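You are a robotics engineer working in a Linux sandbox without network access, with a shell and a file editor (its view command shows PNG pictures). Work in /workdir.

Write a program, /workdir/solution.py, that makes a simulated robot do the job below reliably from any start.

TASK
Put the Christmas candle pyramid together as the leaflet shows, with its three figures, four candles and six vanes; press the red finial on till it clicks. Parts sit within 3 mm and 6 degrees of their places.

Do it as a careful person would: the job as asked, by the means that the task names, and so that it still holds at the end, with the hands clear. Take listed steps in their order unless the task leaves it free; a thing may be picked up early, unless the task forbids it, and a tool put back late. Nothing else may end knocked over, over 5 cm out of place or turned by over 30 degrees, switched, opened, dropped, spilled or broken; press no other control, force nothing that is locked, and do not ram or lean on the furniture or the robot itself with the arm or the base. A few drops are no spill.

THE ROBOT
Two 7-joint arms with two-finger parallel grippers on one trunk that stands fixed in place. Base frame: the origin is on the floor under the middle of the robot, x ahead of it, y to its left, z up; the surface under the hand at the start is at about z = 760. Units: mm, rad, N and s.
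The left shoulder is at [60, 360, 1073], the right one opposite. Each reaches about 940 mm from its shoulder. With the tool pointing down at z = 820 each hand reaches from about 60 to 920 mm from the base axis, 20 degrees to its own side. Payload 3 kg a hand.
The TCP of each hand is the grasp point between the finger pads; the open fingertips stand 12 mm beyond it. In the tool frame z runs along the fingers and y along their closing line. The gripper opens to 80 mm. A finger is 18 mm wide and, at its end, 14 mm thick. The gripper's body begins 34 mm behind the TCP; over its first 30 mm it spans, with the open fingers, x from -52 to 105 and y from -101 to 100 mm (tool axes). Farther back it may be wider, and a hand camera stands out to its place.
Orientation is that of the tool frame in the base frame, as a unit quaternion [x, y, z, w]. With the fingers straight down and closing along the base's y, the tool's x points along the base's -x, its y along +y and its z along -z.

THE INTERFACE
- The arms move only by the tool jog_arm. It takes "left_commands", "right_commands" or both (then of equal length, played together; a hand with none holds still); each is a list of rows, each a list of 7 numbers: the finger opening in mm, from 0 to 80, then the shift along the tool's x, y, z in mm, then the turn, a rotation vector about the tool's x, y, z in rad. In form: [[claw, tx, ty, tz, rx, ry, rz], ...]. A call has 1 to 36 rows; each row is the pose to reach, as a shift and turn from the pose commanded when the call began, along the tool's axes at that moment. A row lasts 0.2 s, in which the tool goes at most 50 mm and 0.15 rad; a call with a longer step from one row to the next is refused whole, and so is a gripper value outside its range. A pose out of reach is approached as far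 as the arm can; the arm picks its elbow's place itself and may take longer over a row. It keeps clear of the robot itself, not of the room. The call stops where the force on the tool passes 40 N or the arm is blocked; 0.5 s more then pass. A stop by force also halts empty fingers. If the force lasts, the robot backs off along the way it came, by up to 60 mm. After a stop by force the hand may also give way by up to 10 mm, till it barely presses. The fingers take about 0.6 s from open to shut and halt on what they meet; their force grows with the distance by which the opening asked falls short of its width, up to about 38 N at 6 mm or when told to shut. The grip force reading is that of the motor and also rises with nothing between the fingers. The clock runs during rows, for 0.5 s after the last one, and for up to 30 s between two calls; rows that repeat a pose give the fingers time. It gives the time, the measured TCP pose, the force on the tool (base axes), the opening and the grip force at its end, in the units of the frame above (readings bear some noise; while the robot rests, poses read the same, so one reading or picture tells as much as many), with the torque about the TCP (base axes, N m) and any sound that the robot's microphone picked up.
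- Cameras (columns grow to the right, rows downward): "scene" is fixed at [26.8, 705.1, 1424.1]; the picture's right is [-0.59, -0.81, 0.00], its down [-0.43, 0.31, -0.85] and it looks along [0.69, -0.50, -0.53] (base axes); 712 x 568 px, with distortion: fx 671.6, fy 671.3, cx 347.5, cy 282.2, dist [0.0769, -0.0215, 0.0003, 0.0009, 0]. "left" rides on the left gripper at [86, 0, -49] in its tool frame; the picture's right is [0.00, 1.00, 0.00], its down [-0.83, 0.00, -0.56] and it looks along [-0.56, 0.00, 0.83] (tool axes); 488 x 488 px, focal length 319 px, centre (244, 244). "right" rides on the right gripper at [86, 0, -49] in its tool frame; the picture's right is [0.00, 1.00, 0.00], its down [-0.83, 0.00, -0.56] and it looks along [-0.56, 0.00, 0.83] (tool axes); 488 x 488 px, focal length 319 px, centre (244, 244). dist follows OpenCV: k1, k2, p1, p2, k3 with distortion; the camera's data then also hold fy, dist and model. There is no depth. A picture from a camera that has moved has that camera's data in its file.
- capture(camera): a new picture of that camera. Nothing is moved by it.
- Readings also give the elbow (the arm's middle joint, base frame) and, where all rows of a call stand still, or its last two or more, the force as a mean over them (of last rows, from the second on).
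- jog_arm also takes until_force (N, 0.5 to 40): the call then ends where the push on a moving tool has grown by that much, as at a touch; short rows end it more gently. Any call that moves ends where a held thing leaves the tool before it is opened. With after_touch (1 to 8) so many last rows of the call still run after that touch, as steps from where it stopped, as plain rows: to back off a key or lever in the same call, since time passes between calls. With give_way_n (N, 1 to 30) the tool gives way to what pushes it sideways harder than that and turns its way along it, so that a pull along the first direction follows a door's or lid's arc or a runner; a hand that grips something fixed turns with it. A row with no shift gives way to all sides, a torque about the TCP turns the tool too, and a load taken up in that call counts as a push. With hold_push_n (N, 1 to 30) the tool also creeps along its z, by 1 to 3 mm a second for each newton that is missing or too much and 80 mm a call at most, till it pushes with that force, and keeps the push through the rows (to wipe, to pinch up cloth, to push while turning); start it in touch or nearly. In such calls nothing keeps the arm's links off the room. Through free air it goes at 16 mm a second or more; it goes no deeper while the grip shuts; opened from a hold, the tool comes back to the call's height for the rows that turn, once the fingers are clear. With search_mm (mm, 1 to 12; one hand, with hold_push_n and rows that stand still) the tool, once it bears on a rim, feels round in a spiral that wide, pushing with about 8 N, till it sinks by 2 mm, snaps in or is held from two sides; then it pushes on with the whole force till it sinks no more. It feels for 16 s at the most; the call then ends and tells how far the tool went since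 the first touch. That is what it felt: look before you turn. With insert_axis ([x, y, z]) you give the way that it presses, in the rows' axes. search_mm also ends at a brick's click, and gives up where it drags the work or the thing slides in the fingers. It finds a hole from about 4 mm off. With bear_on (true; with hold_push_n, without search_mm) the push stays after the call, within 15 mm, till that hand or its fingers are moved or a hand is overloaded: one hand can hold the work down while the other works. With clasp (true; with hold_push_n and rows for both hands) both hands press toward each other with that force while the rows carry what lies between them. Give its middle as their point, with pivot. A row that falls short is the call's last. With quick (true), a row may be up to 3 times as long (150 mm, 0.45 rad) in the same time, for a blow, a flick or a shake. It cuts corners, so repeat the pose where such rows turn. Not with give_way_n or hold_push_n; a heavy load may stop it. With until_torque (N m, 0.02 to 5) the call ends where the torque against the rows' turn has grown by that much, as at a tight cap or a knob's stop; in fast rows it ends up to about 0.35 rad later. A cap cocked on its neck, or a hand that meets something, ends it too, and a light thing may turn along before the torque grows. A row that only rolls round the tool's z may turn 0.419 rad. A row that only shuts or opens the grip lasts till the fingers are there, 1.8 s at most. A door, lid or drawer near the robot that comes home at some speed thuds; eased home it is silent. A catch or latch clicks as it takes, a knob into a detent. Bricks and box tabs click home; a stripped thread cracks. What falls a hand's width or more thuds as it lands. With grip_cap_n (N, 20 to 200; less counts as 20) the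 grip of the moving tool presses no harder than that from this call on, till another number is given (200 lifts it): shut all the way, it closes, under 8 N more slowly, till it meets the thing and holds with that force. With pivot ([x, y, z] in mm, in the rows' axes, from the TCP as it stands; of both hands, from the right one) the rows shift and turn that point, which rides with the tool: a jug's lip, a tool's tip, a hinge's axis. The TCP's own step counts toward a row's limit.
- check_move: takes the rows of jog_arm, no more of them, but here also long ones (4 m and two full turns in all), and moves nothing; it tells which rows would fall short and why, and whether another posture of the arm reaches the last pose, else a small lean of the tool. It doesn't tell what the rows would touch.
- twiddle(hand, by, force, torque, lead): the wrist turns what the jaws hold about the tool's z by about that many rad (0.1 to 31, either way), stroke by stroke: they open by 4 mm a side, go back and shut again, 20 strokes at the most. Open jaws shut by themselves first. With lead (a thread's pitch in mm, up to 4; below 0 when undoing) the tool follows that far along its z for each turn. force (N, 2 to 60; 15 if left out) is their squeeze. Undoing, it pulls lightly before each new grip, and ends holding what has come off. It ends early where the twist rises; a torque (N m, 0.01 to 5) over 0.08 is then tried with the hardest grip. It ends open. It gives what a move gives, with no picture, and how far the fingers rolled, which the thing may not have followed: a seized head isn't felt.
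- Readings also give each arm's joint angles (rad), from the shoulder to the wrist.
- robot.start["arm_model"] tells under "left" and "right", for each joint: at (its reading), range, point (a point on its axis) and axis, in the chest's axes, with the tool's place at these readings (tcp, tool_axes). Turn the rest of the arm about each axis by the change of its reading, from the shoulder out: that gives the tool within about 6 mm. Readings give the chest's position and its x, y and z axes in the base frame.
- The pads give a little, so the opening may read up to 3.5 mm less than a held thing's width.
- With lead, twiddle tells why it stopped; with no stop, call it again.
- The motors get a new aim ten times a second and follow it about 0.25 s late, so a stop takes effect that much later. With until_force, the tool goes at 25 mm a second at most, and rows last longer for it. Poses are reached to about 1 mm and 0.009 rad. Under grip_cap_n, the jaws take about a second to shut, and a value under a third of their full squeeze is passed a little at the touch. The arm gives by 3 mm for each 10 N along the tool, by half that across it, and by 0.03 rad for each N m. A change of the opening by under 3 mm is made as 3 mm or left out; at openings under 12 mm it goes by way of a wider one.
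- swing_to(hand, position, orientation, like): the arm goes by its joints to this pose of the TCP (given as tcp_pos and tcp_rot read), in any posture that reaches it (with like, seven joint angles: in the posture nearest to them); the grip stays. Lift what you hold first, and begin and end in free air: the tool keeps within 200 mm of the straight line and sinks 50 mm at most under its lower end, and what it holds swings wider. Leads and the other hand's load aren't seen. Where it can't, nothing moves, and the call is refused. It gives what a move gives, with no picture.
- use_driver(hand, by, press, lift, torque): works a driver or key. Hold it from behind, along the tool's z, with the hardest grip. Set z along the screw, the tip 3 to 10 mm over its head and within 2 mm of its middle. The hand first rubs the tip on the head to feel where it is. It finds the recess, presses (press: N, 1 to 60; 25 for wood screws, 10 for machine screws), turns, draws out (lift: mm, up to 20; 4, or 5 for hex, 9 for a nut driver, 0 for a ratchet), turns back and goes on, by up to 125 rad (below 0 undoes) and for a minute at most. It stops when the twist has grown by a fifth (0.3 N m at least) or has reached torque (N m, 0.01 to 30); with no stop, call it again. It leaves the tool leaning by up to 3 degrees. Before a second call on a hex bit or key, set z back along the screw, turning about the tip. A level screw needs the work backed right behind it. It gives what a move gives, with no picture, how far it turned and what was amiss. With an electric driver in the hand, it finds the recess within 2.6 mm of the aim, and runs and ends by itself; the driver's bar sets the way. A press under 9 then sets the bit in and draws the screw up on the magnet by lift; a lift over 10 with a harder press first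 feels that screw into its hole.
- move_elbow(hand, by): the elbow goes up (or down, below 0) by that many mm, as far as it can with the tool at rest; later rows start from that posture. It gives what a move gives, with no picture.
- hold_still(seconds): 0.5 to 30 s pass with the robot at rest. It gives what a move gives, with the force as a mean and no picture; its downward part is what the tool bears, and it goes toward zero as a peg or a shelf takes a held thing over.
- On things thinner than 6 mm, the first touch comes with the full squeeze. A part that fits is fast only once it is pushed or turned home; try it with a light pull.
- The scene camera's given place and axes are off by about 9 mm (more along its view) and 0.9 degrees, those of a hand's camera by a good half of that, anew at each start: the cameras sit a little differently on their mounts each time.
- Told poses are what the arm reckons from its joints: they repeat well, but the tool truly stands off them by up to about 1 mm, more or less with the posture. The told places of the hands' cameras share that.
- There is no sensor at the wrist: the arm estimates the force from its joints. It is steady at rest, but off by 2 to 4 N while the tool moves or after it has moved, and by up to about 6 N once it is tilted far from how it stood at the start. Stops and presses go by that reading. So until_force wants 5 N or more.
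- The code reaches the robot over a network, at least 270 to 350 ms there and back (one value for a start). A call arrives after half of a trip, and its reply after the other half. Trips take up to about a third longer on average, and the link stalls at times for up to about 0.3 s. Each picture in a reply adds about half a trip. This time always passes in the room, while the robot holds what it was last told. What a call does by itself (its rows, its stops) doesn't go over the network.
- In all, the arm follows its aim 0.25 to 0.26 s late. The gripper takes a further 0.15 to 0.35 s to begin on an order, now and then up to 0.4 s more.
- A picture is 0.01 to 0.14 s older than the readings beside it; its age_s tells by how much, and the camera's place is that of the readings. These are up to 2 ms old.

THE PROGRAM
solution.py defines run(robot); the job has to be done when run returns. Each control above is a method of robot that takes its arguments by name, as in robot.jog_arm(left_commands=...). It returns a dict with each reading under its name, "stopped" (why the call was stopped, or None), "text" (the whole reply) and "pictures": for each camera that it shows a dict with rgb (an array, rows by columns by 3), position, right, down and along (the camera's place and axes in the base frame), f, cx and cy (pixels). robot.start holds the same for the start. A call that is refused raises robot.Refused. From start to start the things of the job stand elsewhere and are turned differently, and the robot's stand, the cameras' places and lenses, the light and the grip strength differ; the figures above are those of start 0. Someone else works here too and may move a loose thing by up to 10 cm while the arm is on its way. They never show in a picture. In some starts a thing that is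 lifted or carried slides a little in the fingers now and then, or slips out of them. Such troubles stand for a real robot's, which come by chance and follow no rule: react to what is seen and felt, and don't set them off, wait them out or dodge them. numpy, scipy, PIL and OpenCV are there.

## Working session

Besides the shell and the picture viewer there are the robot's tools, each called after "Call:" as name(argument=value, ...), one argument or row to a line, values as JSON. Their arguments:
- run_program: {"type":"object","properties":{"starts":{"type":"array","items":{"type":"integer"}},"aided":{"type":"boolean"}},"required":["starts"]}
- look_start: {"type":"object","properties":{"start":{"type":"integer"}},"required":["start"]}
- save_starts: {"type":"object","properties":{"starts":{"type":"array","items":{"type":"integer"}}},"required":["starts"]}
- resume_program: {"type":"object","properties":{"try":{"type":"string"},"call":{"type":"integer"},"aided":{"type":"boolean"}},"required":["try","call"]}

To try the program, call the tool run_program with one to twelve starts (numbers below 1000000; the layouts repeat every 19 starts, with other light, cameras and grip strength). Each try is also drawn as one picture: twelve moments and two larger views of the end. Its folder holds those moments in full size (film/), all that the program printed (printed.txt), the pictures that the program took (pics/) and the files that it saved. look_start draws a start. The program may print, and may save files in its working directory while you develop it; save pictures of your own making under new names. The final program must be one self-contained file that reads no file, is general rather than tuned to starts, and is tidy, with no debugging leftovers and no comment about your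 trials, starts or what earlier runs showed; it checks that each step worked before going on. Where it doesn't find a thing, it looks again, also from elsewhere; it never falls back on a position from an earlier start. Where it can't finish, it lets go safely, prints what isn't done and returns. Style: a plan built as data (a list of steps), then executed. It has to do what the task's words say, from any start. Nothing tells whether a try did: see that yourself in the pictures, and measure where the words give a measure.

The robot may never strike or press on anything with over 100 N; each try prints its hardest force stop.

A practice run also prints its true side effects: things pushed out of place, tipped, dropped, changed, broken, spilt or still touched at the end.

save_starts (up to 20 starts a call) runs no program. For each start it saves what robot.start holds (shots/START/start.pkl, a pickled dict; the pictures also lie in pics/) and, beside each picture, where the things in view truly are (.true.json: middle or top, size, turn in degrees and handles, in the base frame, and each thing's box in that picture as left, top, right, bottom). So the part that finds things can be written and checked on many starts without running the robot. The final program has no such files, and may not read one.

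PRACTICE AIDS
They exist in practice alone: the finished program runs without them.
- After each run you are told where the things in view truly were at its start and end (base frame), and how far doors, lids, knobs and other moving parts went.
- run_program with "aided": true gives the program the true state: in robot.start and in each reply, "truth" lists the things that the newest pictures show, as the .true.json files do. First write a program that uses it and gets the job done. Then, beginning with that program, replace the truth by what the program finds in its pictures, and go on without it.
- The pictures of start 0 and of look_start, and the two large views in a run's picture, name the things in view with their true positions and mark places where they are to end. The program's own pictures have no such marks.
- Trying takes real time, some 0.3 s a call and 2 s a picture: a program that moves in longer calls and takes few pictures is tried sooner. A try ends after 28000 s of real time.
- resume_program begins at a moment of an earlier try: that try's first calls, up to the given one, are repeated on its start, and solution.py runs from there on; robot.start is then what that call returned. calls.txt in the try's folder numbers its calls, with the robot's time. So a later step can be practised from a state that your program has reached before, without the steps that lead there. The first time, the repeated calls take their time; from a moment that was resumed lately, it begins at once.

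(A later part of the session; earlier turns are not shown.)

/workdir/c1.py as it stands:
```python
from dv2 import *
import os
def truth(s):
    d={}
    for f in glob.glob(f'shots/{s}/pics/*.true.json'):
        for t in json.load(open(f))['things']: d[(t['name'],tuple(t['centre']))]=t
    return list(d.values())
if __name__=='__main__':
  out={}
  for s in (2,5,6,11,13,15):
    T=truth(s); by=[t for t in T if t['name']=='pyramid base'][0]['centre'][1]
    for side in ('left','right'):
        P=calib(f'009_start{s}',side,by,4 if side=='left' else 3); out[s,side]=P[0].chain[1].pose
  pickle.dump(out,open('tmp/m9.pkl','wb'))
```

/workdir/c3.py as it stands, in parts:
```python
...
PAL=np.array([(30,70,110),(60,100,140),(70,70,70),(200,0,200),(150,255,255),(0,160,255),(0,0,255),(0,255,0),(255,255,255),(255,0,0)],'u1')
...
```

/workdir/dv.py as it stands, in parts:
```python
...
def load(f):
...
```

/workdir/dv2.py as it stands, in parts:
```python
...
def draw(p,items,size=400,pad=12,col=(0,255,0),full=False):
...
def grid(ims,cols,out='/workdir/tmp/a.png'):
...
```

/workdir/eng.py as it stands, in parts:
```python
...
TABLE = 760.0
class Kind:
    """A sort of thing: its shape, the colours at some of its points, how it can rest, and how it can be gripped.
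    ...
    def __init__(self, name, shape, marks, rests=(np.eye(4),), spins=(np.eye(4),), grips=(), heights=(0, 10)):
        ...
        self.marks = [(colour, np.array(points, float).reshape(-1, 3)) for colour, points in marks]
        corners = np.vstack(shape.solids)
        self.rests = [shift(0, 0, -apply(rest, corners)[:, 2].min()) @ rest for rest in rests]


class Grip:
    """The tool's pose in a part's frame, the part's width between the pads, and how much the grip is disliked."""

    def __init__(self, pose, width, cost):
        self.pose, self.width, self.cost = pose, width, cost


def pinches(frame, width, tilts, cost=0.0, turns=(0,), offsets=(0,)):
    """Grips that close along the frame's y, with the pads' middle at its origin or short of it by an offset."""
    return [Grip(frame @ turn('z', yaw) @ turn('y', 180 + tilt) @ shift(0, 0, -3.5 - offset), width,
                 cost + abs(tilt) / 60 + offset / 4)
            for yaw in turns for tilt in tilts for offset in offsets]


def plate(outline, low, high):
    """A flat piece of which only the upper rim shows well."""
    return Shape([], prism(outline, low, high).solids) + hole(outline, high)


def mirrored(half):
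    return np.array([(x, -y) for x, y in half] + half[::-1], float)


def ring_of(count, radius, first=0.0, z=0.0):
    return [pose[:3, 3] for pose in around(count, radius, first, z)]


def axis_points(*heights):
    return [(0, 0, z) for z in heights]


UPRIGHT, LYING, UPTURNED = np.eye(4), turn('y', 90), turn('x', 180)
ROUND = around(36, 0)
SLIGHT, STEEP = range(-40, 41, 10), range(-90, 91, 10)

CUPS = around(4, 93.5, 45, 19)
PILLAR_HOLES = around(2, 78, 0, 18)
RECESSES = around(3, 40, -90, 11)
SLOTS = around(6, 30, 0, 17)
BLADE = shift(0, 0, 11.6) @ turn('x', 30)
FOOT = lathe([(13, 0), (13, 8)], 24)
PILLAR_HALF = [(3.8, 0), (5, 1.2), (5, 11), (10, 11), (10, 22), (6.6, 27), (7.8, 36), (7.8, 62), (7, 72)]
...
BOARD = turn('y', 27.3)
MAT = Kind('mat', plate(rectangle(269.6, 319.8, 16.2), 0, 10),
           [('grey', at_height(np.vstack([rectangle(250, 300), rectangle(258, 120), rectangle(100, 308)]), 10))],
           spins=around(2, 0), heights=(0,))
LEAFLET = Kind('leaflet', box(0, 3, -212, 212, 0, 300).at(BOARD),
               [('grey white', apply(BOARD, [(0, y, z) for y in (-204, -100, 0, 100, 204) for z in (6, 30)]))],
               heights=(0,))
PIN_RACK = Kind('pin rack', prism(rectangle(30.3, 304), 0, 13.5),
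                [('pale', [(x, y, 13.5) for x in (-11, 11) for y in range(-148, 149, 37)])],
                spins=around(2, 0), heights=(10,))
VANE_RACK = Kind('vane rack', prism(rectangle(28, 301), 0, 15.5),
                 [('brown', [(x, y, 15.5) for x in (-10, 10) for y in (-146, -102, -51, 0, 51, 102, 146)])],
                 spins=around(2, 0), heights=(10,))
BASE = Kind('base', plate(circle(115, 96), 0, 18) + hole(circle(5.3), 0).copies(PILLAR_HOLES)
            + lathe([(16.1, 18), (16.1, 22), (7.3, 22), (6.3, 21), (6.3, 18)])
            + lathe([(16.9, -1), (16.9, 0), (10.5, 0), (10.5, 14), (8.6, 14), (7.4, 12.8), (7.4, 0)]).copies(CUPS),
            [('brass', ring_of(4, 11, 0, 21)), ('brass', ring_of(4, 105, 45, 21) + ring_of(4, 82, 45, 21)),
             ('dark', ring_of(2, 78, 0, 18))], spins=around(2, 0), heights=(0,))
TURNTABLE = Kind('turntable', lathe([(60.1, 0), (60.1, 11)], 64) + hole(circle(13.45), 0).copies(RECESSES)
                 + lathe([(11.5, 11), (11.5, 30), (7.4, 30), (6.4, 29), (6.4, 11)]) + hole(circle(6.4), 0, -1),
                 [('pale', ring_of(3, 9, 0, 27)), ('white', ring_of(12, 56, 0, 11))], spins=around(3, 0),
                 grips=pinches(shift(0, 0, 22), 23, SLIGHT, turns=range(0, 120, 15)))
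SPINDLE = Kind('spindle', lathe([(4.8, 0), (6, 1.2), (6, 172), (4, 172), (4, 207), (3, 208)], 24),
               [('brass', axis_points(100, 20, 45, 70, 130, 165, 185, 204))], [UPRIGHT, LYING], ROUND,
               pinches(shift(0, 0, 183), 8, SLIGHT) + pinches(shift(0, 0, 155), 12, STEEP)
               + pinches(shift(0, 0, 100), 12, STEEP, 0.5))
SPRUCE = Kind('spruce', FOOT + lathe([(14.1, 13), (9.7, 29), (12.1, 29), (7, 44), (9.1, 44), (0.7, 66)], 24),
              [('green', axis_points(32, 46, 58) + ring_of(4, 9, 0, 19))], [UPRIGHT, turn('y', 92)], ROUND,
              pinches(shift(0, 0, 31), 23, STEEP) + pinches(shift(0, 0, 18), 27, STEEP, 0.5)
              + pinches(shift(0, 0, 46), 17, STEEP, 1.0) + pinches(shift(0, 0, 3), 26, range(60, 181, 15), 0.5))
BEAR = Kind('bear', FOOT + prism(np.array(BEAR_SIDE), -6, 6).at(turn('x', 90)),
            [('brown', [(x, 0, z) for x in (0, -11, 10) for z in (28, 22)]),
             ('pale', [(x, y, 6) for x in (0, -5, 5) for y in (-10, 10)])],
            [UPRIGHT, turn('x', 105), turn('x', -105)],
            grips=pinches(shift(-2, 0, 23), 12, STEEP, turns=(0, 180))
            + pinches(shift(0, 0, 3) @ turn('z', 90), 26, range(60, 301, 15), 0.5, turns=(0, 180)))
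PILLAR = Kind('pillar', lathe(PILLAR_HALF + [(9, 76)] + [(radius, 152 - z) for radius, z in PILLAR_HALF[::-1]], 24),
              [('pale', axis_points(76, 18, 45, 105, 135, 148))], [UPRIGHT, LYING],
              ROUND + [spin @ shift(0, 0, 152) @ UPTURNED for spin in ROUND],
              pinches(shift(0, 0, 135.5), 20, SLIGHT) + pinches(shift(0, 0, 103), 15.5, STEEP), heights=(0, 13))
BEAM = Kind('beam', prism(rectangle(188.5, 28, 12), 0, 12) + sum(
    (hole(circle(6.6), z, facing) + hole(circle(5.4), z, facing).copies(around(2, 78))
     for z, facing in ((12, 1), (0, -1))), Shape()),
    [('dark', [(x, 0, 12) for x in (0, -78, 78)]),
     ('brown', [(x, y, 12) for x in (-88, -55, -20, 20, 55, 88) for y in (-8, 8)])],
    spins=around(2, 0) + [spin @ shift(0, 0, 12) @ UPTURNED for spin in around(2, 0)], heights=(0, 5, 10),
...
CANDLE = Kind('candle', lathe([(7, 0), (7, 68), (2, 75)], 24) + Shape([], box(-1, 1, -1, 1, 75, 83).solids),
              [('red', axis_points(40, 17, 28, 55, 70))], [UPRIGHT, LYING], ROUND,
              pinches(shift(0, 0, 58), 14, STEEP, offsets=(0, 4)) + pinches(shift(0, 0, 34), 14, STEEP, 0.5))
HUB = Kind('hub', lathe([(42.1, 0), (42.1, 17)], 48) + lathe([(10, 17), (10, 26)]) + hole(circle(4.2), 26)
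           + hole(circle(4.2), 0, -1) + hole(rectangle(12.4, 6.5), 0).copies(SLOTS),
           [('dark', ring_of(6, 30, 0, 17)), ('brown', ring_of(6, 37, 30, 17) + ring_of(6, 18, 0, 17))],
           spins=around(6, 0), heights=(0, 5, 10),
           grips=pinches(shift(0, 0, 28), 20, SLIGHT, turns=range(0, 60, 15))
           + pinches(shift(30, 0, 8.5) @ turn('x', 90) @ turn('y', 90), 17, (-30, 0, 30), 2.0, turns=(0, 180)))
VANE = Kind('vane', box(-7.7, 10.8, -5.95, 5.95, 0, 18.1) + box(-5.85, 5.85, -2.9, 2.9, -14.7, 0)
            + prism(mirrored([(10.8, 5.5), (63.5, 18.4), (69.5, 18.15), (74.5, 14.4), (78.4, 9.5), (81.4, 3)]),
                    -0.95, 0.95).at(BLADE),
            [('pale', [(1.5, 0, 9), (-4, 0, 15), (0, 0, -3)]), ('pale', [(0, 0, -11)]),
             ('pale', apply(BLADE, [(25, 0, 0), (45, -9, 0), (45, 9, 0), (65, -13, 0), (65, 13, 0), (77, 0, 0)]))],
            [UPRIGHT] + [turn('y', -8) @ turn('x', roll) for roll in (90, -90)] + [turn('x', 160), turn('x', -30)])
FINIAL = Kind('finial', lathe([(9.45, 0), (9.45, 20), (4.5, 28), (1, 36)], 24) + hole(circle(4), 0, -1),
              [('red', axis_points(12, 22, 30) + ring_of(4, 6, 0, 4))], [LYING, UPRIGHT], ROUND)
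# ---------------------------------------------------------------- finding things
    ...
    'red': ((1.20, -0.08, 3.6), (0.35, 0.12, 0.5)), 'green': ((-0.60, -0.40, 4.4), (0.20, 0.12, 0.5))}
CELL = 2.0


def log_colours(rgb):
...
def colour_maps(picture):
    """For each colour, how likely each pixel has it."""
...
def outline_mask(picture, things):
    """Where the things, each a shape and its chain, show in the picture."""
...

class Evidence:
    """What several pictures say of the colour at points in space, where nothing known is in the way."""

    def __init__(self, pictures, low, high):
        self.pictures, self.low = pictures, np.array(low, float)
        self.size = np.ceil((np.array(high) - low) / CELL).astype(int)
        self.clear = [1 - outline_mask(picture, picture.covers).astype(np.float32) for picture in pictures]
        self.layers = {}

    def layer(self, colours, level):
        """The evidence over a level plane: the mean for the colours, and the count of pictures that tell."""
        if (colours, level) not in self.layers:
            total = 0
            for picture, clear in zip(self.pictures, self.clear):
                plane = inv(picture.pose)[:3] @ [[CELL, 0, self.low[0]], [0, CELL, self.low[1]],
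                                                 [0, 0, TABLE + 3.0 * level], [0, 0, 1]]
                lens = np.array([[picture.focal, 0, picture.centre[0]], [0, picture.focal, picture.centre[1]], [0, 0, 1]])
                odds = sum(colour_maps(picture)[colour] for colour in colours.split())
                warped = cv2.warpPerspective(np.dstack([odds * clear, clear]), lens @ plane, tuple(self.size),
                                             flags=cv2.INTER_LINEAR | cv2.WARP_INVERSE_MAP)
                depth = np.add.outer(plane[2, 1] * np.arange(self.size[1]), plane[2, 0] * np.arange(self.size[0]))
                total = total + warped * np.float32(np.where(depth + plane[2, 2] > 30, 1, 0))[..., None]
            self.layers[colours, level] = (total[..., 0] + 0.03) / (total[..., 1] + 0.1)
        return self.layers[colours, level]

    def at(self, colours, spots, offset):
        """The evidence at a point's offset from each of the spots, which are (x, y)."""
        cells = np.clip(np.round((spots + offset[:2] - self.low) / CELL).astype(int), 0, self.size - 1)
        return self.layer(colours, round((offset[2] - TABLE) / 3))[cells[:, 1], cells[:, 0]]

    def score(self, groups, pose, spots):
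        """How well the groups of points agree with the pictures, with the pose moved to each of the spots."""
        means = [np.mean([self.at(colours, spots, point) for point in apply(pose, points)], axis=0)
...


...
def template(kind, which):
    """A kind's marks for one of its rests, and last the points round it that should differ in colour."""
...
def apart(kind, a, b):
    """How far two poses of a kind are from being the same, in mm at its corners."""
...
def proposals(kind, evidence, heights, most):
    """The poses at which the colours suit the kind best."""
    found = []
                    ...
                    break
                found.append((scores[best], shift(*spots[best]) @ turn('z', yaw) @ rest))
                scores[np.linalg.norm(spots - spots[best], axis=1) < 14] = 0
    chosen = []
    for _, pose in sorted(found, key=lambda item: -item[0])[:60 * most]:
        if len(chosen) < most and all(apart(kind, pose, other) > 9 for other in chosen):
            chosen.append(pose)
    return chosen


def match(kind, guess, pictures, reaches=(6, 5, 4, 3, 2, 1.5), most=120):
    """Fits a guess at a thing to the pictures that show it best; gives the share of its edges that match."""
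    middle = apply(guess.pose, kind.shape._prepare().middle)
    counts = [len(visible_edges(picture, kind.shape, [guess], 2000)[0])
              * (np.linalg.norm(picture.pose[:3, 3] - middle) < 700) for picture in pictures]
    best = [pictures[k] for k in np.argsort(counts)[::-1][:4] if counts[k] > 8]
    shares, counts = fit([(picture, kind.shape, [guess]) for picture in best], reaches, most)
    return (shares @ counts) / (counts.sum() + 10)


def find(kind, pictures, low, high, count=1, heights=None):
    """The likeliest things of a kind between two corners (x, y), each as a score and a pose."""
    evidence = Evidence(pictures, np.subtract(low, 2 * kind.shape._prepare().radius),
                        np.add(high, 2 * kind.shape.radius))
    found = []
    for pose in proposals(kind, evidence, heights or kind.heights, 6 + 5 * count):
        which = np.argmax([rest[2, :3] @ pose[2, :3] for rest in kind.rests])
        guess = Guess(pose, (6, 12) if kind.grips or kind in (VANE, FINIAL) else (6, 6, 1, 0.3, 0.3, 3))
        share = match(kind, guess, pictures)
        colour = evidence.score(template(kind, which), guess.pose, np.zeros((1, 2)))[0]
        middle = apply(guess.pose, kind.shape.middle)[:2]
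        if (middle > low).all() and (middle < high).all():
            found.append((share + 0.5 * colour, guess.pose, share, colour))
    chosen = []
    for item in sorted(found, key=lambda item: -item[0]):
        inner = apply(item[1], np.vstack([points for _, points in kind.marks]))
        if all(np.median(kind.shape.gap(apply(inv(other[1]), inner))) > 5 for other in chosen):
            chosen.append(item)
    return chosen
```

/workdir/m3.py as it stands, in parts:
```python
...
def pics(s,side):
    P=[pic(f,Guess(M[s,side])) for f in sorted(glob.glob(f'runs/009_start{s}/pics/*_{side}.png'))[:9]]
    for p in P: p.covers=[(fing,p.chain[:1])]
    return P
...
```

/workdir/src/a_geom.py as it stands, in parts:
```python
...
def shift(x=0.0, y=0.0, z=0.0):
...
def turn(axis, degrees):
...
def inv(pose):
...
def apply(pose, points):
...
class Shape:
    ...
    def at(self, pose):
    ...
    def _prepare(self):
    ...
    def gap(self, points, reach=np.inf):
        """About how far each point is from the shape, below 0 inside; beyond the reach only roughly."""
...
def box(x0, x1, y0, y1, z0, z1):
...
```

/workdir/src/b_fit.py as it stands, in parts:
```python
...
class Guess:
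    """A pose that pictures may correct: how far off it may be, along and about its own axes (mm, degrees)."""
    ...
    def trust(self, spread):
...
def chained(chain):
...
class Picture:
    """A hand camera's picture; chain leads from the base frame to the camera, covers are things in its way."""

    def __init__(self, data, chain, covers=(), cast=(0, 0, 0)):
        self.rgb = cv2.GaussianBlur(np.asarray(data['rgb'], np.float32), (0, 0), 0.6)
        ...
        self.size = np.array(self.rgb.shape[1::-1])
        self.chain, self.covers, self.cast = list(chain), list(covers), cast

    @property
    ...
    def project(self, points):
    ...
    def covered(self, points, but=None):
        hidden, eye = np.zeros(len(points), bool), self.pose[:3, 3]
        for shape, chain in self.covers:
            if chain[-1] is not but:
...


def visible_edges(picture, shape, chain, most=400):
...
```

View /workdir/tmp/a.png

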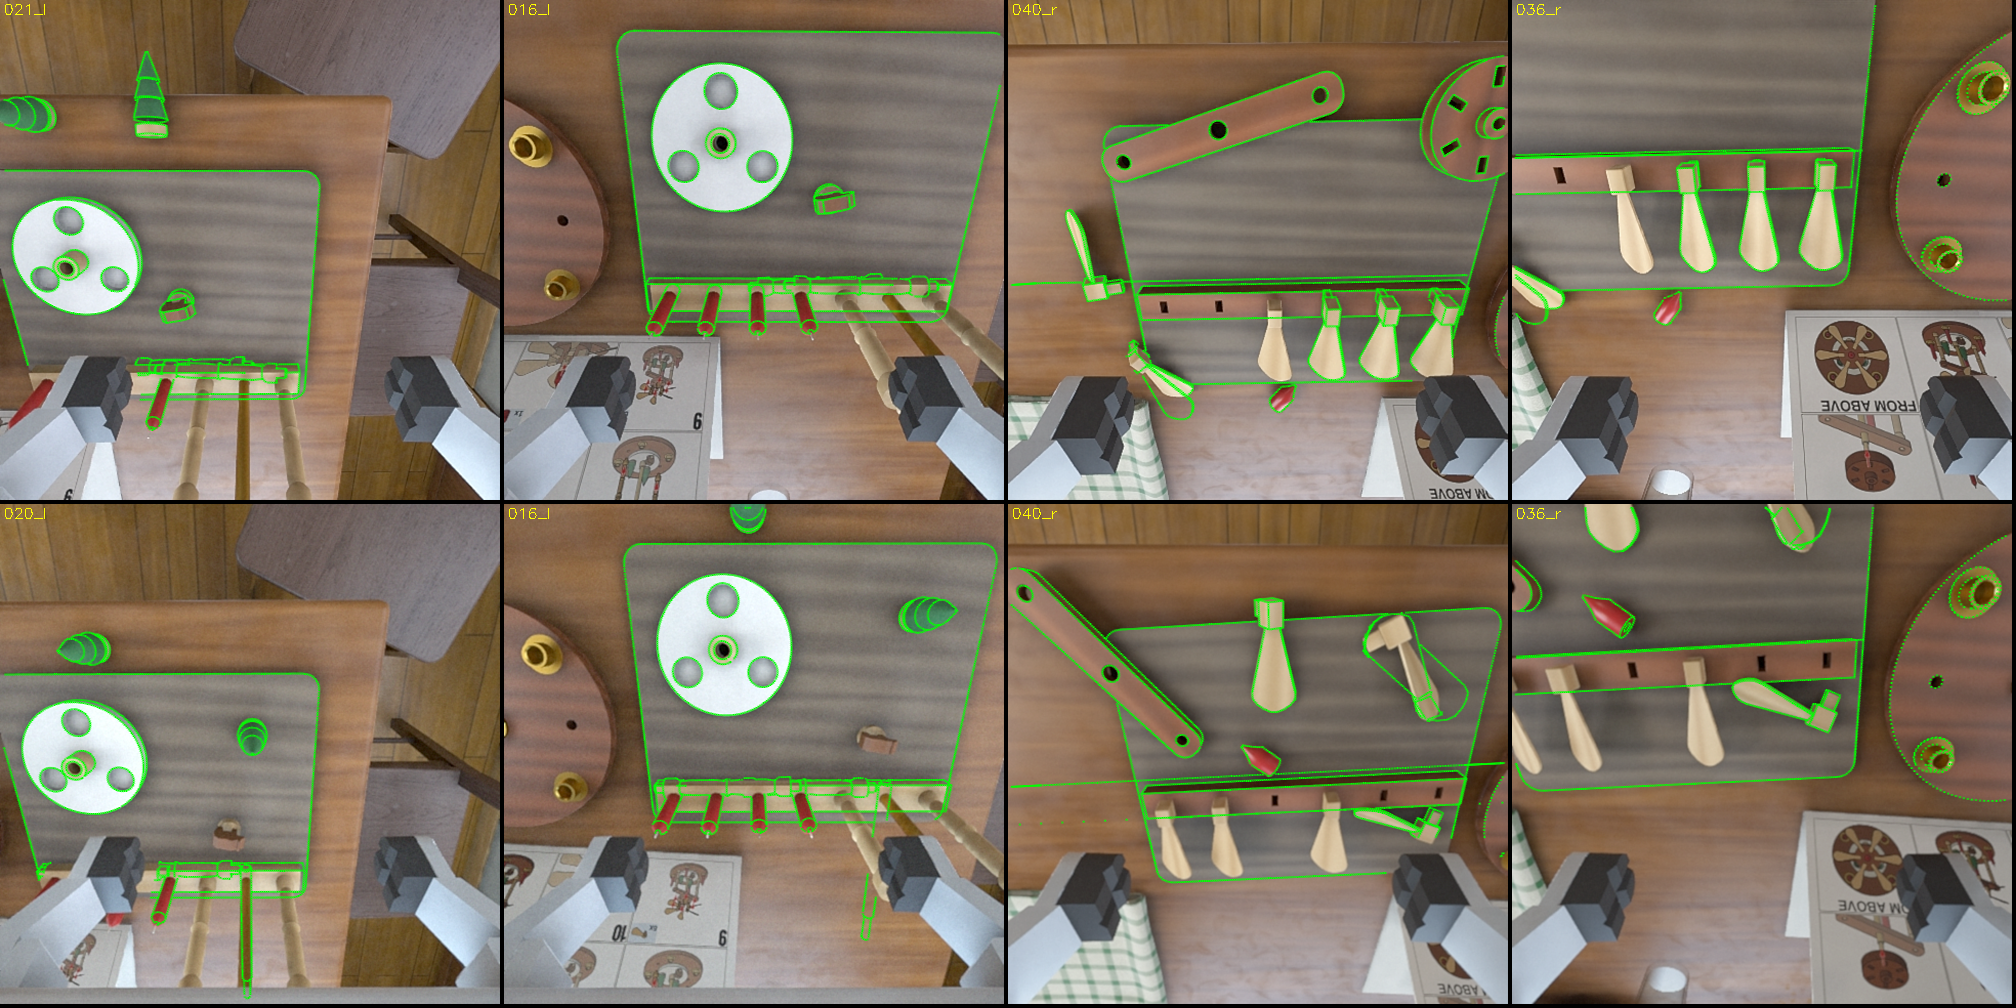

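```bash
cd /workdir; python - <<'E'
import pickle,numpy as np
for s in range(19):
    d=pickle.load(open(f'shots/{s}/start.pkl','rb'))
    print(s,d['chest position'],d['left_tcp_pos'],d['right_tcp_pos'],d['pictures']['left']['f'],d['pictures']['right']['f'],d['pictures']['left']['cx'],d['left_tcp_rot'])
E
python - <<'E'
s=open('/workdir/src/c_parts.py').read()
s=s.replace('''    """The tool's pose in a part's frame, the part's width between the pads, and how much the grip is disliked."""

    def __init__(self, pose, width, cost):
        self.pose, self.width, self.cost = pose, width, cost


def pinches(frame, width, tilts, cost=0.0, turns=(0,), offsets=(0,)):
    """Grips that close along the frame's y, with the pads' middle at its origin or short of it by an offset."""
    return [Grip(frame @ turn('z', yaw) @ turn('y', 180 + tilt) @ shift(0, 0, -3.5 - offset), width,
                 cost + abs(tilt) / 60 + offset / 4)
            for yaw in turns for tilt in tilts for offset in offsets]
''','''    """The tool's pose in a part's frame, the part's width between the pads, and how much the grip is disliked.

    settled is that pose once the pads have squared the part up."""

    def __init__(self, pose, width, cost=0.0, settled=None):
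        self.pose, self.width, self.cost = pose, width, cost
        self.settled = pose if settled is None else settled


def pinches(frame, width, tilts, cost=0.0, turns=(0,), offsets=(0,), skews=(0,)):
    """Grips that close along the frame's y, with the pads' middle at its origin or short of it by an offset."""
    grips = []
    for yaw, tilt, offset, skew in itertools.product(turns, tilts, offsets, skews):
        tool = turn('z', yaw) @ turn('y', 180 + tilt) @ shift(0, 0, -3.5 - offset)
        grips.append(Grip(frame @ turn('x', skew) @ tool, width, cost + abs(tilt) / 60 + offset / 4 + abs(skew) / 10,
                          frame @ tool))
    return grips


class Thing:
    """A thing of some kind; its guess is its pose on its parent (another thing or a hand), or else in the room."""

    def __init__(self, kind, pose):
        self.kind, self.shape, self.guess, self.parent = kind, kind.shape, Guess(pose), None

    @property
    def chain(self):
        return (self.parent.chain if self.parent else []) + [self.guess]

    @property
    def pose(self):
        return chained(self.chain)

    @property
    def middle(self):
        return apply(self.pose, self.shape.middle)

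    def put(self, parent, pose):
        self.parent, self.guess = parent, Guess(inv(parent.pose) @ pose if parent else pose)
''')
s=s.replace('''        corners = np.vstack(shape.solids)
        self.rests = [shift(0, 0, -apply(rest, corners)[:, 2].min()) @ rest for rest in rests]
''','''        self.rests = [shift(0, 0, -apply(rest, shape._prepare().corners)[:, 2].min()) @ rest for rest in rests]
        self.colours = {colour for colours, _ in marks for colour in colours.split()}
''')
s=s.replace('''[turn('x', 160), turn('x', -30)])''','''[turn('x', 160), turn('x', -30)],
            grips=pinches(shift(0.5, 0, 11.5), 11.9, STEEP, turns=(0, 180))
            + sum((pinches(shift(0, 0, 1.7) @ turn('x', roll), 32.8, range(-50, 51, 10), turns=(0, 180),
                           offsets=(3.5, 5.5), skews=(-15, 0, 15)) for roll in (90, -90)), [])
            + pinches(BLADE @ shift(48) @ turn('x', 90) @ turn('y', 90), 1.9, (0,), turns=(0, 180))
            + pinches(BLADE @ shift(58) @ turn('x', 90) @ turn('y', 90), 1.9, range(-120, 121, 15), 0.5, (0, 180)))''')
s=s.replace('''[LYING, UPRIGHT], ROUND)''','''[LYING, UPRIGHT], ROUND,
              pinches(shift(0, 0, 19), 18.9, range(-30, 31, 10))
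              + sum((pinches(shift(0, 0, z) @ turn('y', side), 18.9, range(-50, 51, 10), 0.5, offsets=(1.5,))
                     for z in (-2, 8) for side in (90, -90)), []))''')
s=s.replace("LEAFLET = Kind('leaflet', box(0, 3, -212, 212, 0, 300).at(BOARD),\n               [('grey white', apply(BOARD, [(0, y, z) for y in (-204, -100, 0, 100, 204) for z in (6, 30)]))],","LEAFLET = Kind('leaflet', box(0, 3, -212, 212, 0, 300).at(BOARD),\n               [('grey white', apply(BOARD, [(0, y, z) for y in (0, -204, -100, 100, 204) for z in (8, 40, 100)]))],")
open('/workdir/src/c_parts.py','w').write(s)

s=open('/workdir/src/d_find.py').read()
a=s.index("class Evidence:"); b=s.index("    def at(self, colours")
s=s[:a]+'''class Evidence:
    """What several pictures say of the colour at points in space, leaving out what known things account for."""

    def __init__(self, pictures, known, low, high):
        self.pictures, self.known, self.low = pictures, known, np.array(low, float)
        self.size = np.ceil((np.array(high) - low) / CELL).astype(int)
        self.maps, self.layers = {}, {}

    def told(self, picture, colours):
        """The picture's odds for the colours, and where it has a say."""
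        if (picture, colours) not in self.maps:
            alike = [(thing.shape, thing.chain) for thing in self.known if thing.kind.colours & set(colours.split())]
            clear = 1 - outline_mask(picture, picture.hands + alike).astype(np.float32)
            self.maps[picture, colours] = np.dstack([clear * sum(map(colour_maps(picture).get, colours.split())), clear])
        return self.maps[picture, colours]

    def layer(self, colours, level):
        """The evidence for the colours over a level plane."""
        if (colours, level) not in self.layers:
            total = 0
            for picture in self.pictures:
                plane = inv(picture.pose)[:3] @ [[CELL, 0, self.low[0]], [0, CELL, self.low[1]],
                                                 [0, 0, TABLE + 3.0 * level], [0, 0, 1]]
                lens = np.array([[picture.focal, 0, picture.centre[0]], [0, picture.focal, picture.centre[1]], [0, 0, 1]])
                warped = cv2.warpPerspective(self.told(picture, colours), lens @ plane, tuple(self.size),
                                             flags=cv2.INTER_LINEAR | cv2.WARP_INVERSE_MAP)
                depth = np.add.outer(plane[2, 1] * np.arange(self.size[1]), plane[2, 0] * np.arange(self.size[0]))
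                total = total + warped * (depth + plane[2, 2] > 30)[..., None]
            self.layers[colours, level] = (total[..., 0] + 0.03) / (total[..., 1] + 0.1)
        return self.layers[colours, level]

'''+s[b:]
a=s.index("    chosen = []\n    for _, pose in sorted(found")
s=s[:a]+'''    chosen = []
    for _, which, pose in sorted(found, key=lambda item: -item[0]):
        middle = apply(pose, kind.shape.middle)
        rivals = [other for rest, spot, other in chosen if rest == which and np.linalg.norm(spot - middle) < 30]
        if (len(rivals) < (8 if kind is TURNTABLE else 4) and sum(rest == which for rest, _, _ in chosen) < most
                and all(apart(kind, pose, other) > 8 for other in rivals)):
            chosen.append((which, middle, pose))
    return [(which, pose) for which, _, pose in chosen]


def match(thing, pictures, reaches=(6, 5, 4, 3, 2, 1.5), most=120):
    """Fits a thing's free guesses to the pictures that show it best; gives the share of its edges that match."""
    counts = [len(visible_edges(picture, thing.shape, thing.chain, 1000)[0]) for picture in pictures]
    best = [pictures[k] for k in np.argsort(counts)[::-1][:4] if counts[k] > 8]
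    shares, counts = fit([(picture, thing.shape, thing.chain) for picture in best], reaches, most)
    return (shares @ counts) / (counts.sum() + 10)


def overlap(a, b):
    inner = apply(inv(b.pose) @ a.pose, np.vstack([points for _, points in a.kind.marks]))
    return np.median(b.shape.gap(inner)) < 4


def candidates(kind, pictures, known, low, high, count=1, heights=None):
    """The likeliest new things of a kind between two corners (x, y), best first, each with its score."""
    margin = 2 * kind.shape.radius
    evidence = Evidence(pictures, known, np.subtract(low, margin), np.add(high, margin))
    found = []
    for which, pose in proposals(kind, evidence, heights or kind.heights, 6 + 2 * count):
        thing = Thing(kind, pose)
        thing.guess.trust((6, 12) if kind.grips else (6, 6, 1, 0.3, 0.3, 3))
        share = match(thing, pictures)
        thing.score = share + 0.5 * evidence.score(template(kind, which), thing.pose, np.zeros((1, 2)))[0]
        thing.guess.trust(None)
        if (thing.middle[:2] > low).all() and (thing.middle[:2] < high).all():
            found.append(thing)
    chosen = []
    for thing in sorted(found, key=lambda thing: -thing.score):
        if not any(overlap(thing, other) for other in chosen + [other for other in known if other.kind is kind]):
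            chosen.append(thing)
    return chosen


def find(kind, pictures, known, low, high, count=1, heights=None):
    """Up to so many new things of a kind that the pictures leave no doubt of, and the doubtful ones."""
    sure = []
    while True:
        things = candidates(kind, pictures, known + sure, low, high, count - len(sure), heights)
        new = [thing for thing in things if thing.score > SURE][:count - len(sure)]
        sure += new
        if not new or len(sure) == count:
            return sure, things[len(new):]
'''
s=s.replace("found.append((scores[best], shift","found.append((scores[best], which, shift").replace("CELL = 2.0\n","CELL = 2.0\nSURE = 0.68\n").replace('''    """The poses at which the colours suit the kind best."""''','''    """The poses at which the colours suit the kind best, at most so many for each of its rests."""''')
open('/workdir/src/d_find.py','w').write(s)
s=open('/workdir/src/b_fit.py').read()
s=s.replace('''    """A hand camera's picture; chain leads from the base frame to the camera, covers are things in its way."""

    def __init__(self, data, chain, covers=(), cast=(0, 0, 0)):''','''    """A hand camera's picture; chain leads from the base frame to the camera.

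    hands and covers are what may be in its way, each as a shape and its chain; cast is its colour cast."""

    def __init__(self, data, chain, hands=(), covers=(), cast=(0, 0, 0)):''').replace("self.chain, self.covers, self.cast = list(chain), list(covers), cast","self.chain, self.hands, self.covers, self.cast = list(chain), list(hands), list(covers), cast").replace("for shape, chain in self.covers:","for shape, chain in self.hands + self.covers:")
open('/workdir/src/b_fit.py','w').write(s)
E
cat src/a_geom.py src/b_fit.py src/c_parts.py src/d_find.py > eng.py
sed -i 's/p.covers=\[(fing/p.hands=[(fing/' m3.py
cat > f1.py <<'E'
from m3 import *
import sys,time
ims=[]
for s in map(int,sys.argv[1:]):
    T=truth(s); by=[t for t in T if t['name']=='pyramid base'][0]['centre'][1]; known=[]; line='%d '%s
    for side in ('left','right'):
        P=pics(s,side); P=P[5:] if side=='left' else P[4:]
        for p in P: p.chain[0].trust(None)
        lo,hi=((540,by-50),(960,by+520)) if side=='left' else ((540,by-560),(1100,by+130))
        for kind,n in ([(MAT,1),(PIN_RACK,1),(TURNTABLE,1),(SPINDLE,1),(PILLAR,2),(CANDLE,4),(SPRUCE,2),(BEAR,1)] if side=='left' else [(MAT,1),(LEAFLET,1),(VANE_RACK,1),(BASE,1),(HUB,1),(BEAM,1),(VANE,6),(FINIAL,1)]):
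            t=time.time(); F,D=find(kind,P,known,lo,hi,n); known+=F
            line+='%s(%.0fs) %s%s; '%(kind.name,time.time()-t,' '.join('%.2f'%f.score for f in F),(' MISSING' if len(F)<n else '')+(' [%.2f]'%D[0].score if D else ''))
            for p in P: p.covers=[(t.shape,t.chain) for t in known]
        items=[(t.shape,t.chain) for t in known]
        ims.append(draw(P[-2 if side=='right' else -1],items,400,full=True)); ims.append(draw(P[1],items,400,full=True))
    print(line)
grid(ims,4)
E
python f1.py 2 5 6 11 13 15
```

```text
0 [-0.1, -0.0, 1072.9] [629.6, 238.1, 1078.8] [600.5, -188.9, 1029.8] 318.8 318.8 244.0 [0.0, 1.0, 0.0, 0.001]
1 [0.0, -0.1, 1073.0] [550.2, 107.3, 1043.8] [506.7, -340.9, 1058.2] 318.8 318.8 244.0 [0.0, 1.0, 0.0, 0.0]
2 [-0.1, 0.1, 1073.1] [566.9, 360.9, 1106.2] [566.2, -196.6, 1099.9] 318.8 318.8 244.0 [0.0, 1.0, 0.0, 0.0]
3 [-0.1, -0.1, 1073.1] [392.1, 617.0, 1065.8] [533.3, -297.9, 1075.0] 318.8 318.8 244.0 [0.0, 1.0, 0.0, 0.0]
4 [0.2, -0.0, 1072.9] [373.6, 639.5, 1041.8] [550.0, -263.6, 1078.7] 318.8 318.8 244.0 [0.001, 1.0, 0.0, 0.0]
5 [-0.0, 0.1, 1073.0] [550.4, 283.8, 1052.3] [564.8, -212.6, 1017.2] 318.8 318.8 244.0 [0.0, 1.0, 0.0, 0.0]
6 [0.0, -0.1, 1072.7] [391.0, 618.6, 1015.7] [534.1, -303.6, 1073.1] 318.8 318.8 244.0 [0.0, 1.0, 0.001, -0.001]
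7 [-0.2, -0.0, 1072.9] [513.4, 252.2, 1082.5] [559.3, -153.0, 1016.6] 318.8 318.8 244.0 [0.0, 1.0, 0.0, -0.001]
8 [0.1, 0.1, 1073.0] [352.4, 661.3, 1063.4] [518.7, -189.4, 1019.4] 318.8 318.8 244.0 [0.0, 1.0, 0.0, 0.0]
9 [0.0, 0.1, 1073.0] [574.0, 153.8, 1083.6] [525.9, -301.6, 1016.7] 318.8 318.8 244.0 [0.0, 1.0, 0.0, 0.0]
10 [0.0, 0.1, 1073.1] [654.8, 172.4, 1084.5] [578.3, -303.3, 1089.2] 318.8 318.8 244.0 [0.0, 1.0, 0.0, 0.0]
11 [0.1, -0.1, 1073.1] [652.5, 192.6, 1093.3] [486.9, -298.7, 1020.8] 318.8 318.8 244.0 [0.001, 1.0, 0.0, 0.0]
12 [0.1, 0.0, 1073.0] [498.5, 152.2, 1105.8] [526.5, -190.5, 1006.3] 318.8 318.8 244.0 [0.0, 1.0, 0.0, 0.0]
13 [0.1, 0.1, 1073.1] [547.1, 167.0, 1104.5] [527.2, -272.1, 1031.8] 318.8 318.8 244.0 [-0.001, 1.0, -0.001, 0.001]
14 [-0.1, -0.1, 1073.0] [445.4, 740.1, 1005.5] [626.4, -221.8, 1089.6] 318.8 318.8 244.0 [0.001, 1.0, 0.0, 0.0]
15 [-0.0, -0.1, 1072.9] [350.7, 662.9, 1018.8] [590.8, -209.2, 1105.1] 318.8 318.8 244.0 [0.0, 1.0, 0.0, 0.0]
16 [0.0, -0.0, 1073.2] [603.2, 217.4, 1093.8] [456.0, -235.8, 1078.6] 318.8 318.8 244.0 [-0.001, 1.0, 0.0, 0.0]
17 [-0.0, 0.1, 1073.1] [533.4, 332.0, 1079.2] [558.1, -159.8, 1059.7] 318.8 318.8 244.0 [0.0, 1.0, 0.0, 0.0]
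18 [-0.1, -0.0, 1072.9] [576.6, 251.1, 1080.0] [571.6, -291.1, 1073.7] 318.8 318.8 244.0 [0.001, 1.0, 0.001, -0.001]
2 mat(1s) 1.09; pin rack(1s) 0.85; turntable(1s) 1.17; spindle(2s) 0.93 [0.79]; pillar(3s) 0.75 MISSING [0.65]; candle(1s) 0.97 0.97 0.93 0.91 [0.53]; spruce(1s) 0.90 0.87; bear(1s) 0.82 [0.45]; mat(1s) 1.11; leaflet(1s)  MISSING [0.34]; vane rack(1s) 1.05; base(1s) 0.99 [0.31]; hub(1s) 1.21 [0.19]; beam(1s) 1.10; vane(5s) 1.22 1.10 1.10 1.07 0.72 0.71 [0.70]; finial(1s) 1.22 [0.56]; 
5 mat(1s) 0.99; pin rack(0s) 0.94; turntable(0s) 1.25; spindle(2s) 0.99 [0.39]; pillar(1s) 0.76 0.70 [0.24]; candle(1s) 1.07 1.07 1.04 1.03 [0.59]; spruce(1s) 1.12 0.96 [0.32]; bear(1s)  MISSING [0.45]; mat(1s) 1.07 [0.36]; leaflet(1s)  MISSING [0.36]; vane rack(1s) 1.05 [0.32]; base(0s) 1.07 [0.35]; hub(1s) 1.24 [0.25]; beam(1s) 1.02 [0.33]; vane(11s) 1.16 0.69 MISSING [0.64]; finial(1s) 1.22 [0.58]; 
6 mat(1s) 1.11; pin rack(0s) 0.85; turntable(1s) 1.21; spindle(1s)  MISSING [0.46]; pillar(1s) 0.77 0.71 [0.37]; candle(1s) 1.03 1.02 1.01 1.00 [0.50]; spruce(1s) 1.09 0.99 [0.40]; bear(1s) 0.84 [0.42]; mat(1s) 0.92 [0.72]; leaflet(1s)  MISSING [0.40]; vane rack(1s) 1.05; base(0s) 1.00 [0.32]; hub(1s) 1.18 [0.27]; beam(1s) 1.06 [0.27]; vane(5s) 1.09 1.08 1.05 1.02 1.01 1.01 [0.70]; finial(1s) 1.09 [0.59]; 
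11 mat(1s) 1.09; pin rack(0s) 0.91; turntable(0s) 1.24; spindle(2s) 0.96 [0.41]; pillar(1s) 0.76 0.74 [0.37]; candle(1s) 1.08 1.01 1.01 1.00 [0.53]; spruce(1s) 0.94 0.93 [0.39]; bear(1s)  MISSING [0.45]; mat(1s) 0.99 [0.74]; leaflet(1s)  MISSING [0.31]; vane rack(0s) 0.98 [0.50]; base(1s) 0.81 [0.36]; hub(1s) 1.03 [0.18]; beam(1s) 0.95; vane(4s) 0.92 0.91 0.90 0.86 0.79 0.70 [0.66]; finial(1s) 0.95 [0.53]; 
13 mat(1s) 1.09; pin rack(0s) 0.85; turntable(1s) 1.15; spindle(2s) 0.88 [0.67]; pillar(1s)  MISSING [0.66]; candle(1s) 1.00 0.98 0.96 0.93 [0.53]; spruce(1s) 1.02 0.79 [0.43]; bear(1s)  MISSING [0.41]; mat(1s) 1.05 [0.74]; leaflet(1s)  MISSING [0.33]; vane rack(1s) 1.01 [0.29]; base(0s) 0.83 [0.40]; hub(0s) 1.03 [0.24]; beam(1s) 1.05; vane(5s) 1.07 0.95 0.95 0.93 0.88 0.79 [0.55]; finial(1s) 1.02 [0.63]; 
15 mat(1s) 1.08; pin rack(0s) 0.81; turntable(0s) 1.13; spindle(2s) 0.99 [0.81]; pillar(1s) 0.74 0.70 [0.44]; candle(1s) 0.98 0.97 0.95 0.94 [0.54]; spruce(1s) 1.03 0.88 [0.29]; bear(1s) 0.77 [0.41]; mat(1s) 1.04 [0.77]; leaflet(1s)  MISSING [0.38]; vane rack(1s) 1.08; base(1s) 0.98 [0.34]; hub(1s) 1.25 [0.21]; beam(1s) 1.03; vane(7s) 1.04 1.03 1.01 0.97 0.94 0.77 [0.60]; finial(1s) 1.13 [0.62]; 
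```

View /workdir/tmp/a.png

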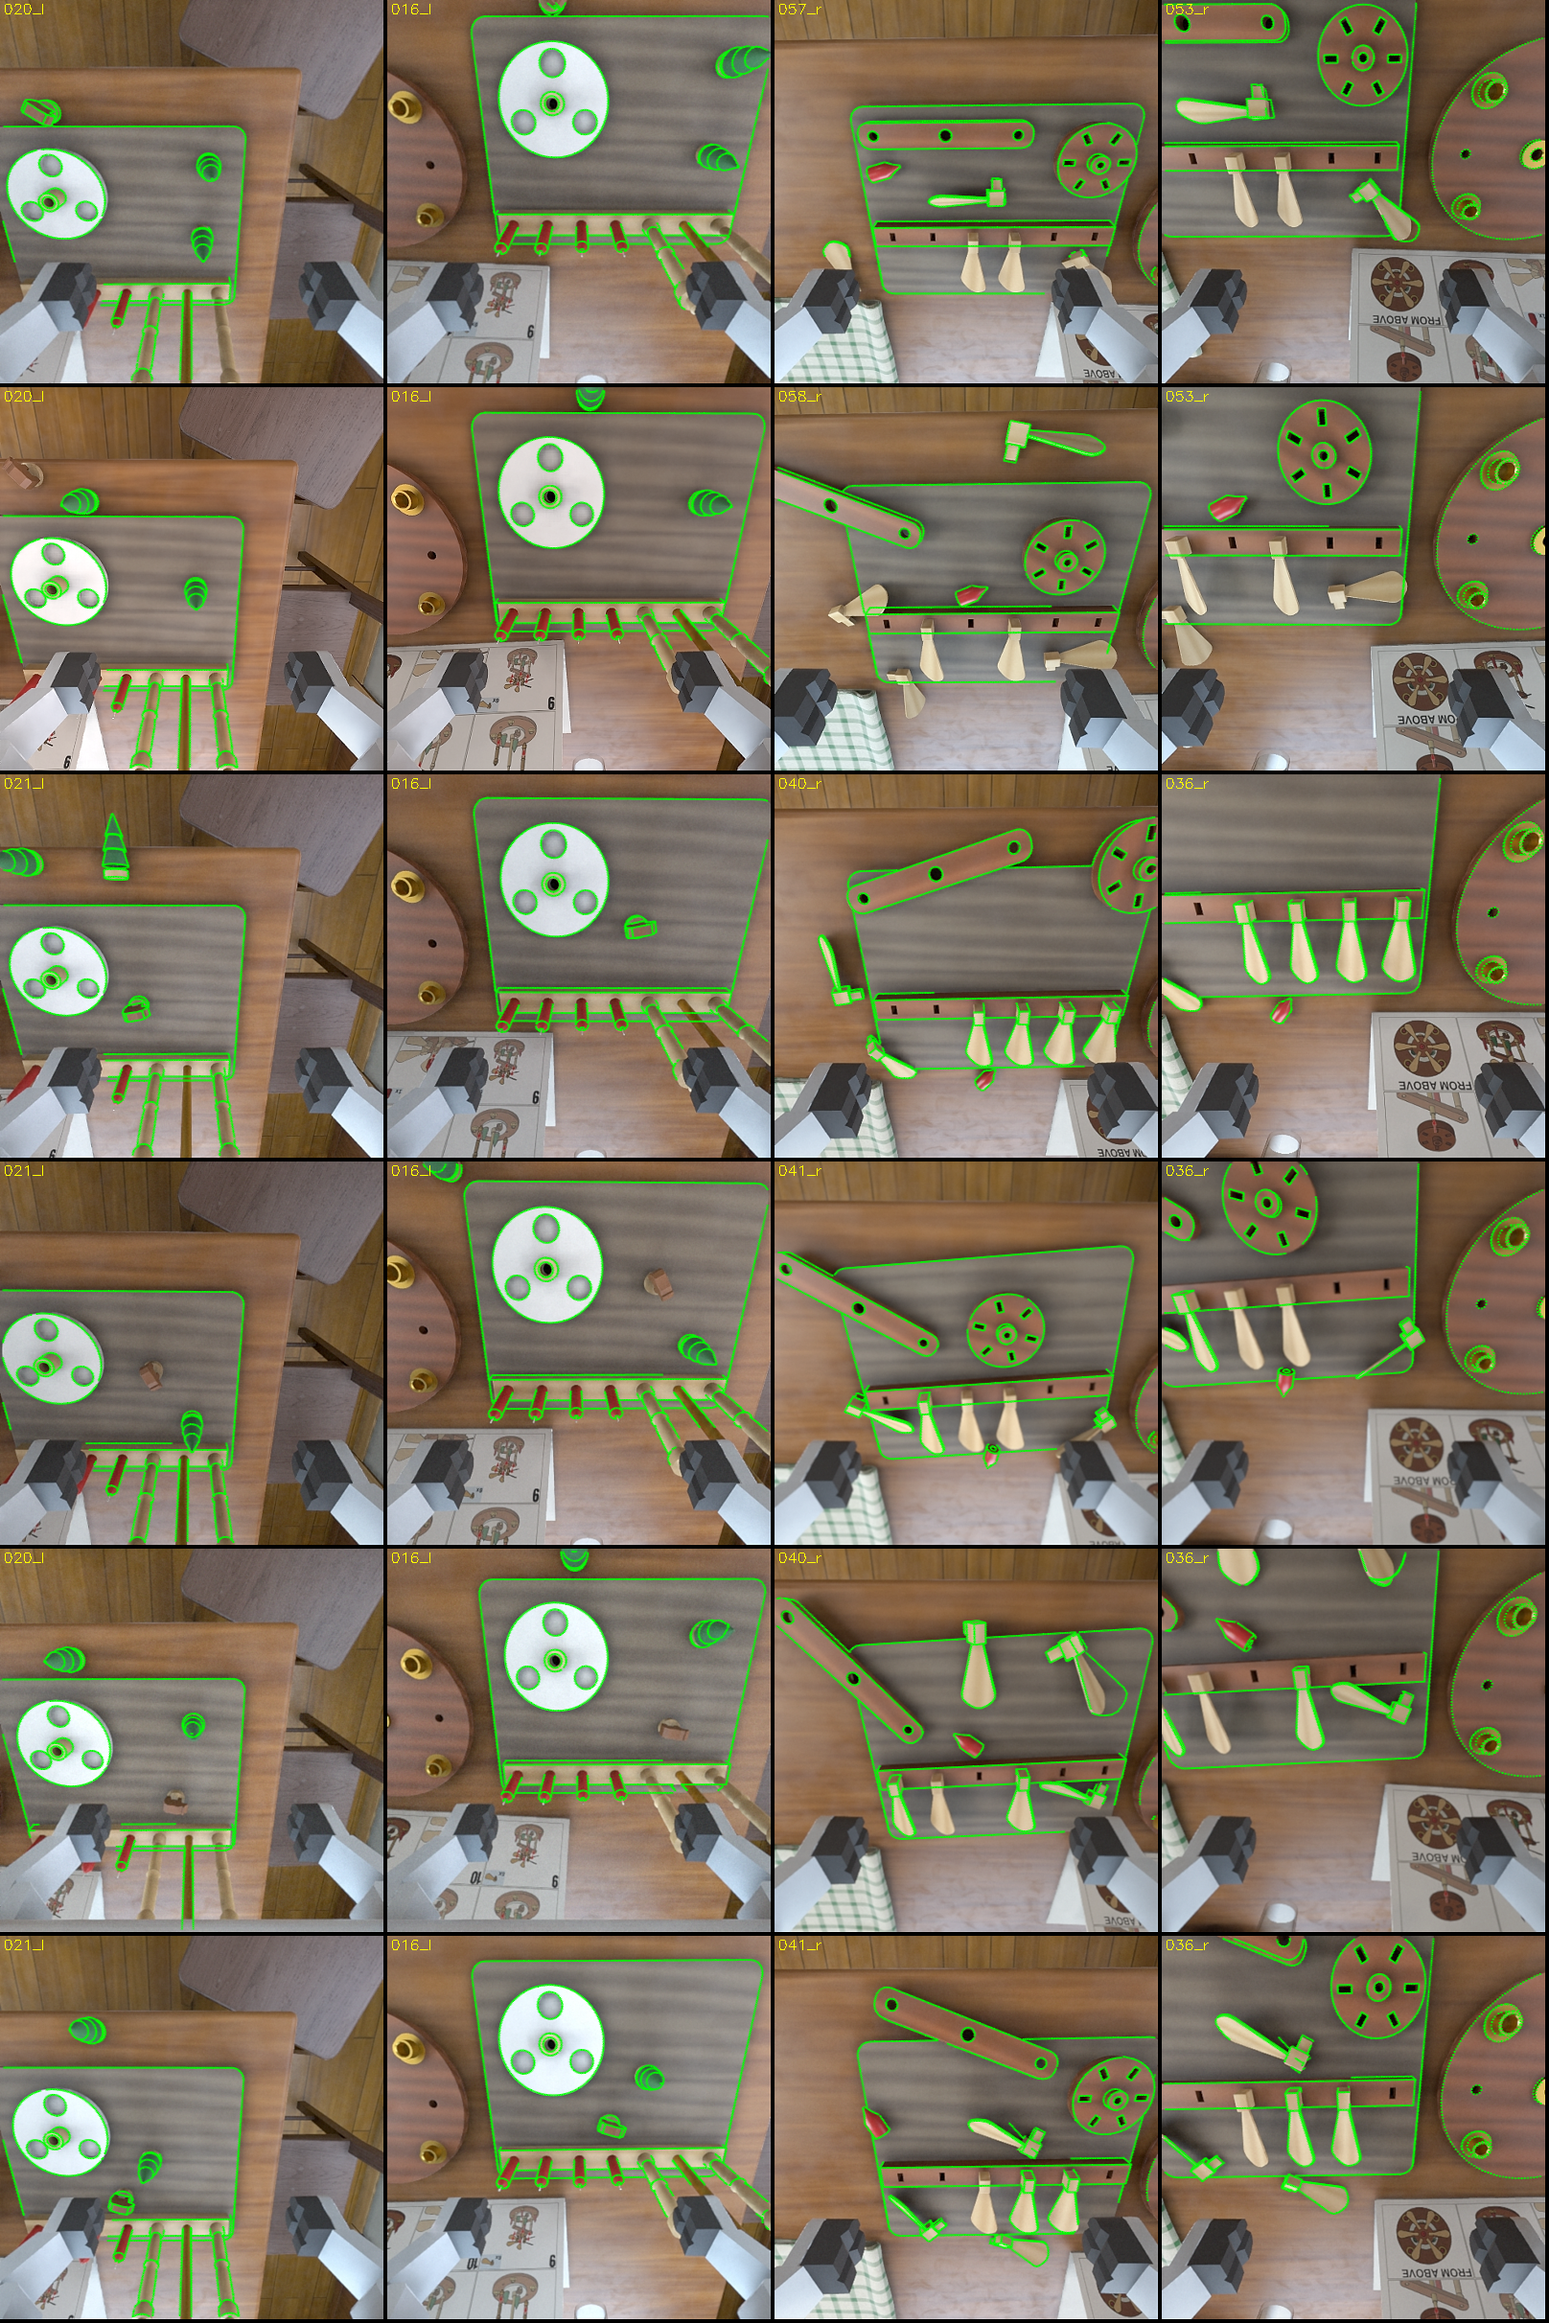

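```bash
cd /workdir; cat > c4.py <<'E'
from m3 import *
from c3 import PAL
ims=[]
order=['table','glare','grey','brown','pale','brass','red','green','white','dark']
for s,side,k,X,w in ((5,'left',8,None,40),(11,'left',6,None,40),(13,'left',6,None,40),(13,'left',7,(848,'p',860),130),(5,'right',5,(820,'v',790),110),(11,'right',5,(820,'v',790),110),(2,'right',5,(900,'l',790),150),(6,'left',7,(848,'p',860),130)):
    T=truth(s); by=[t for t in T if t['name']=='pyramid base'][0]['centre'][1]; p=pics(s,side)[k]
    X=[t for t in T if 'bear' in t['name']][0]['centre'] if X is None else (X[0],by+{'p':393,'v':-280,'l':-150}[X[1]],X[2])
    c=p.project(np.array(X,float)); m=colour_maps(p); cl=sum(m[n][...,None]*PAL[i] for i,n in enumerate(order)).astype('u1')
    for im in (np.ascontiguousarray(p.raw[...,::-1]),cl):
        sc=150/w; ims.append(cv2.warpAffine(im,np.array([[sc,0,150-c[0]*sc],[0,sc,150-c[1]*sc]]),(300,300)))
grid(ims,4)
E
python c4.py
```

```text
(no output)
```

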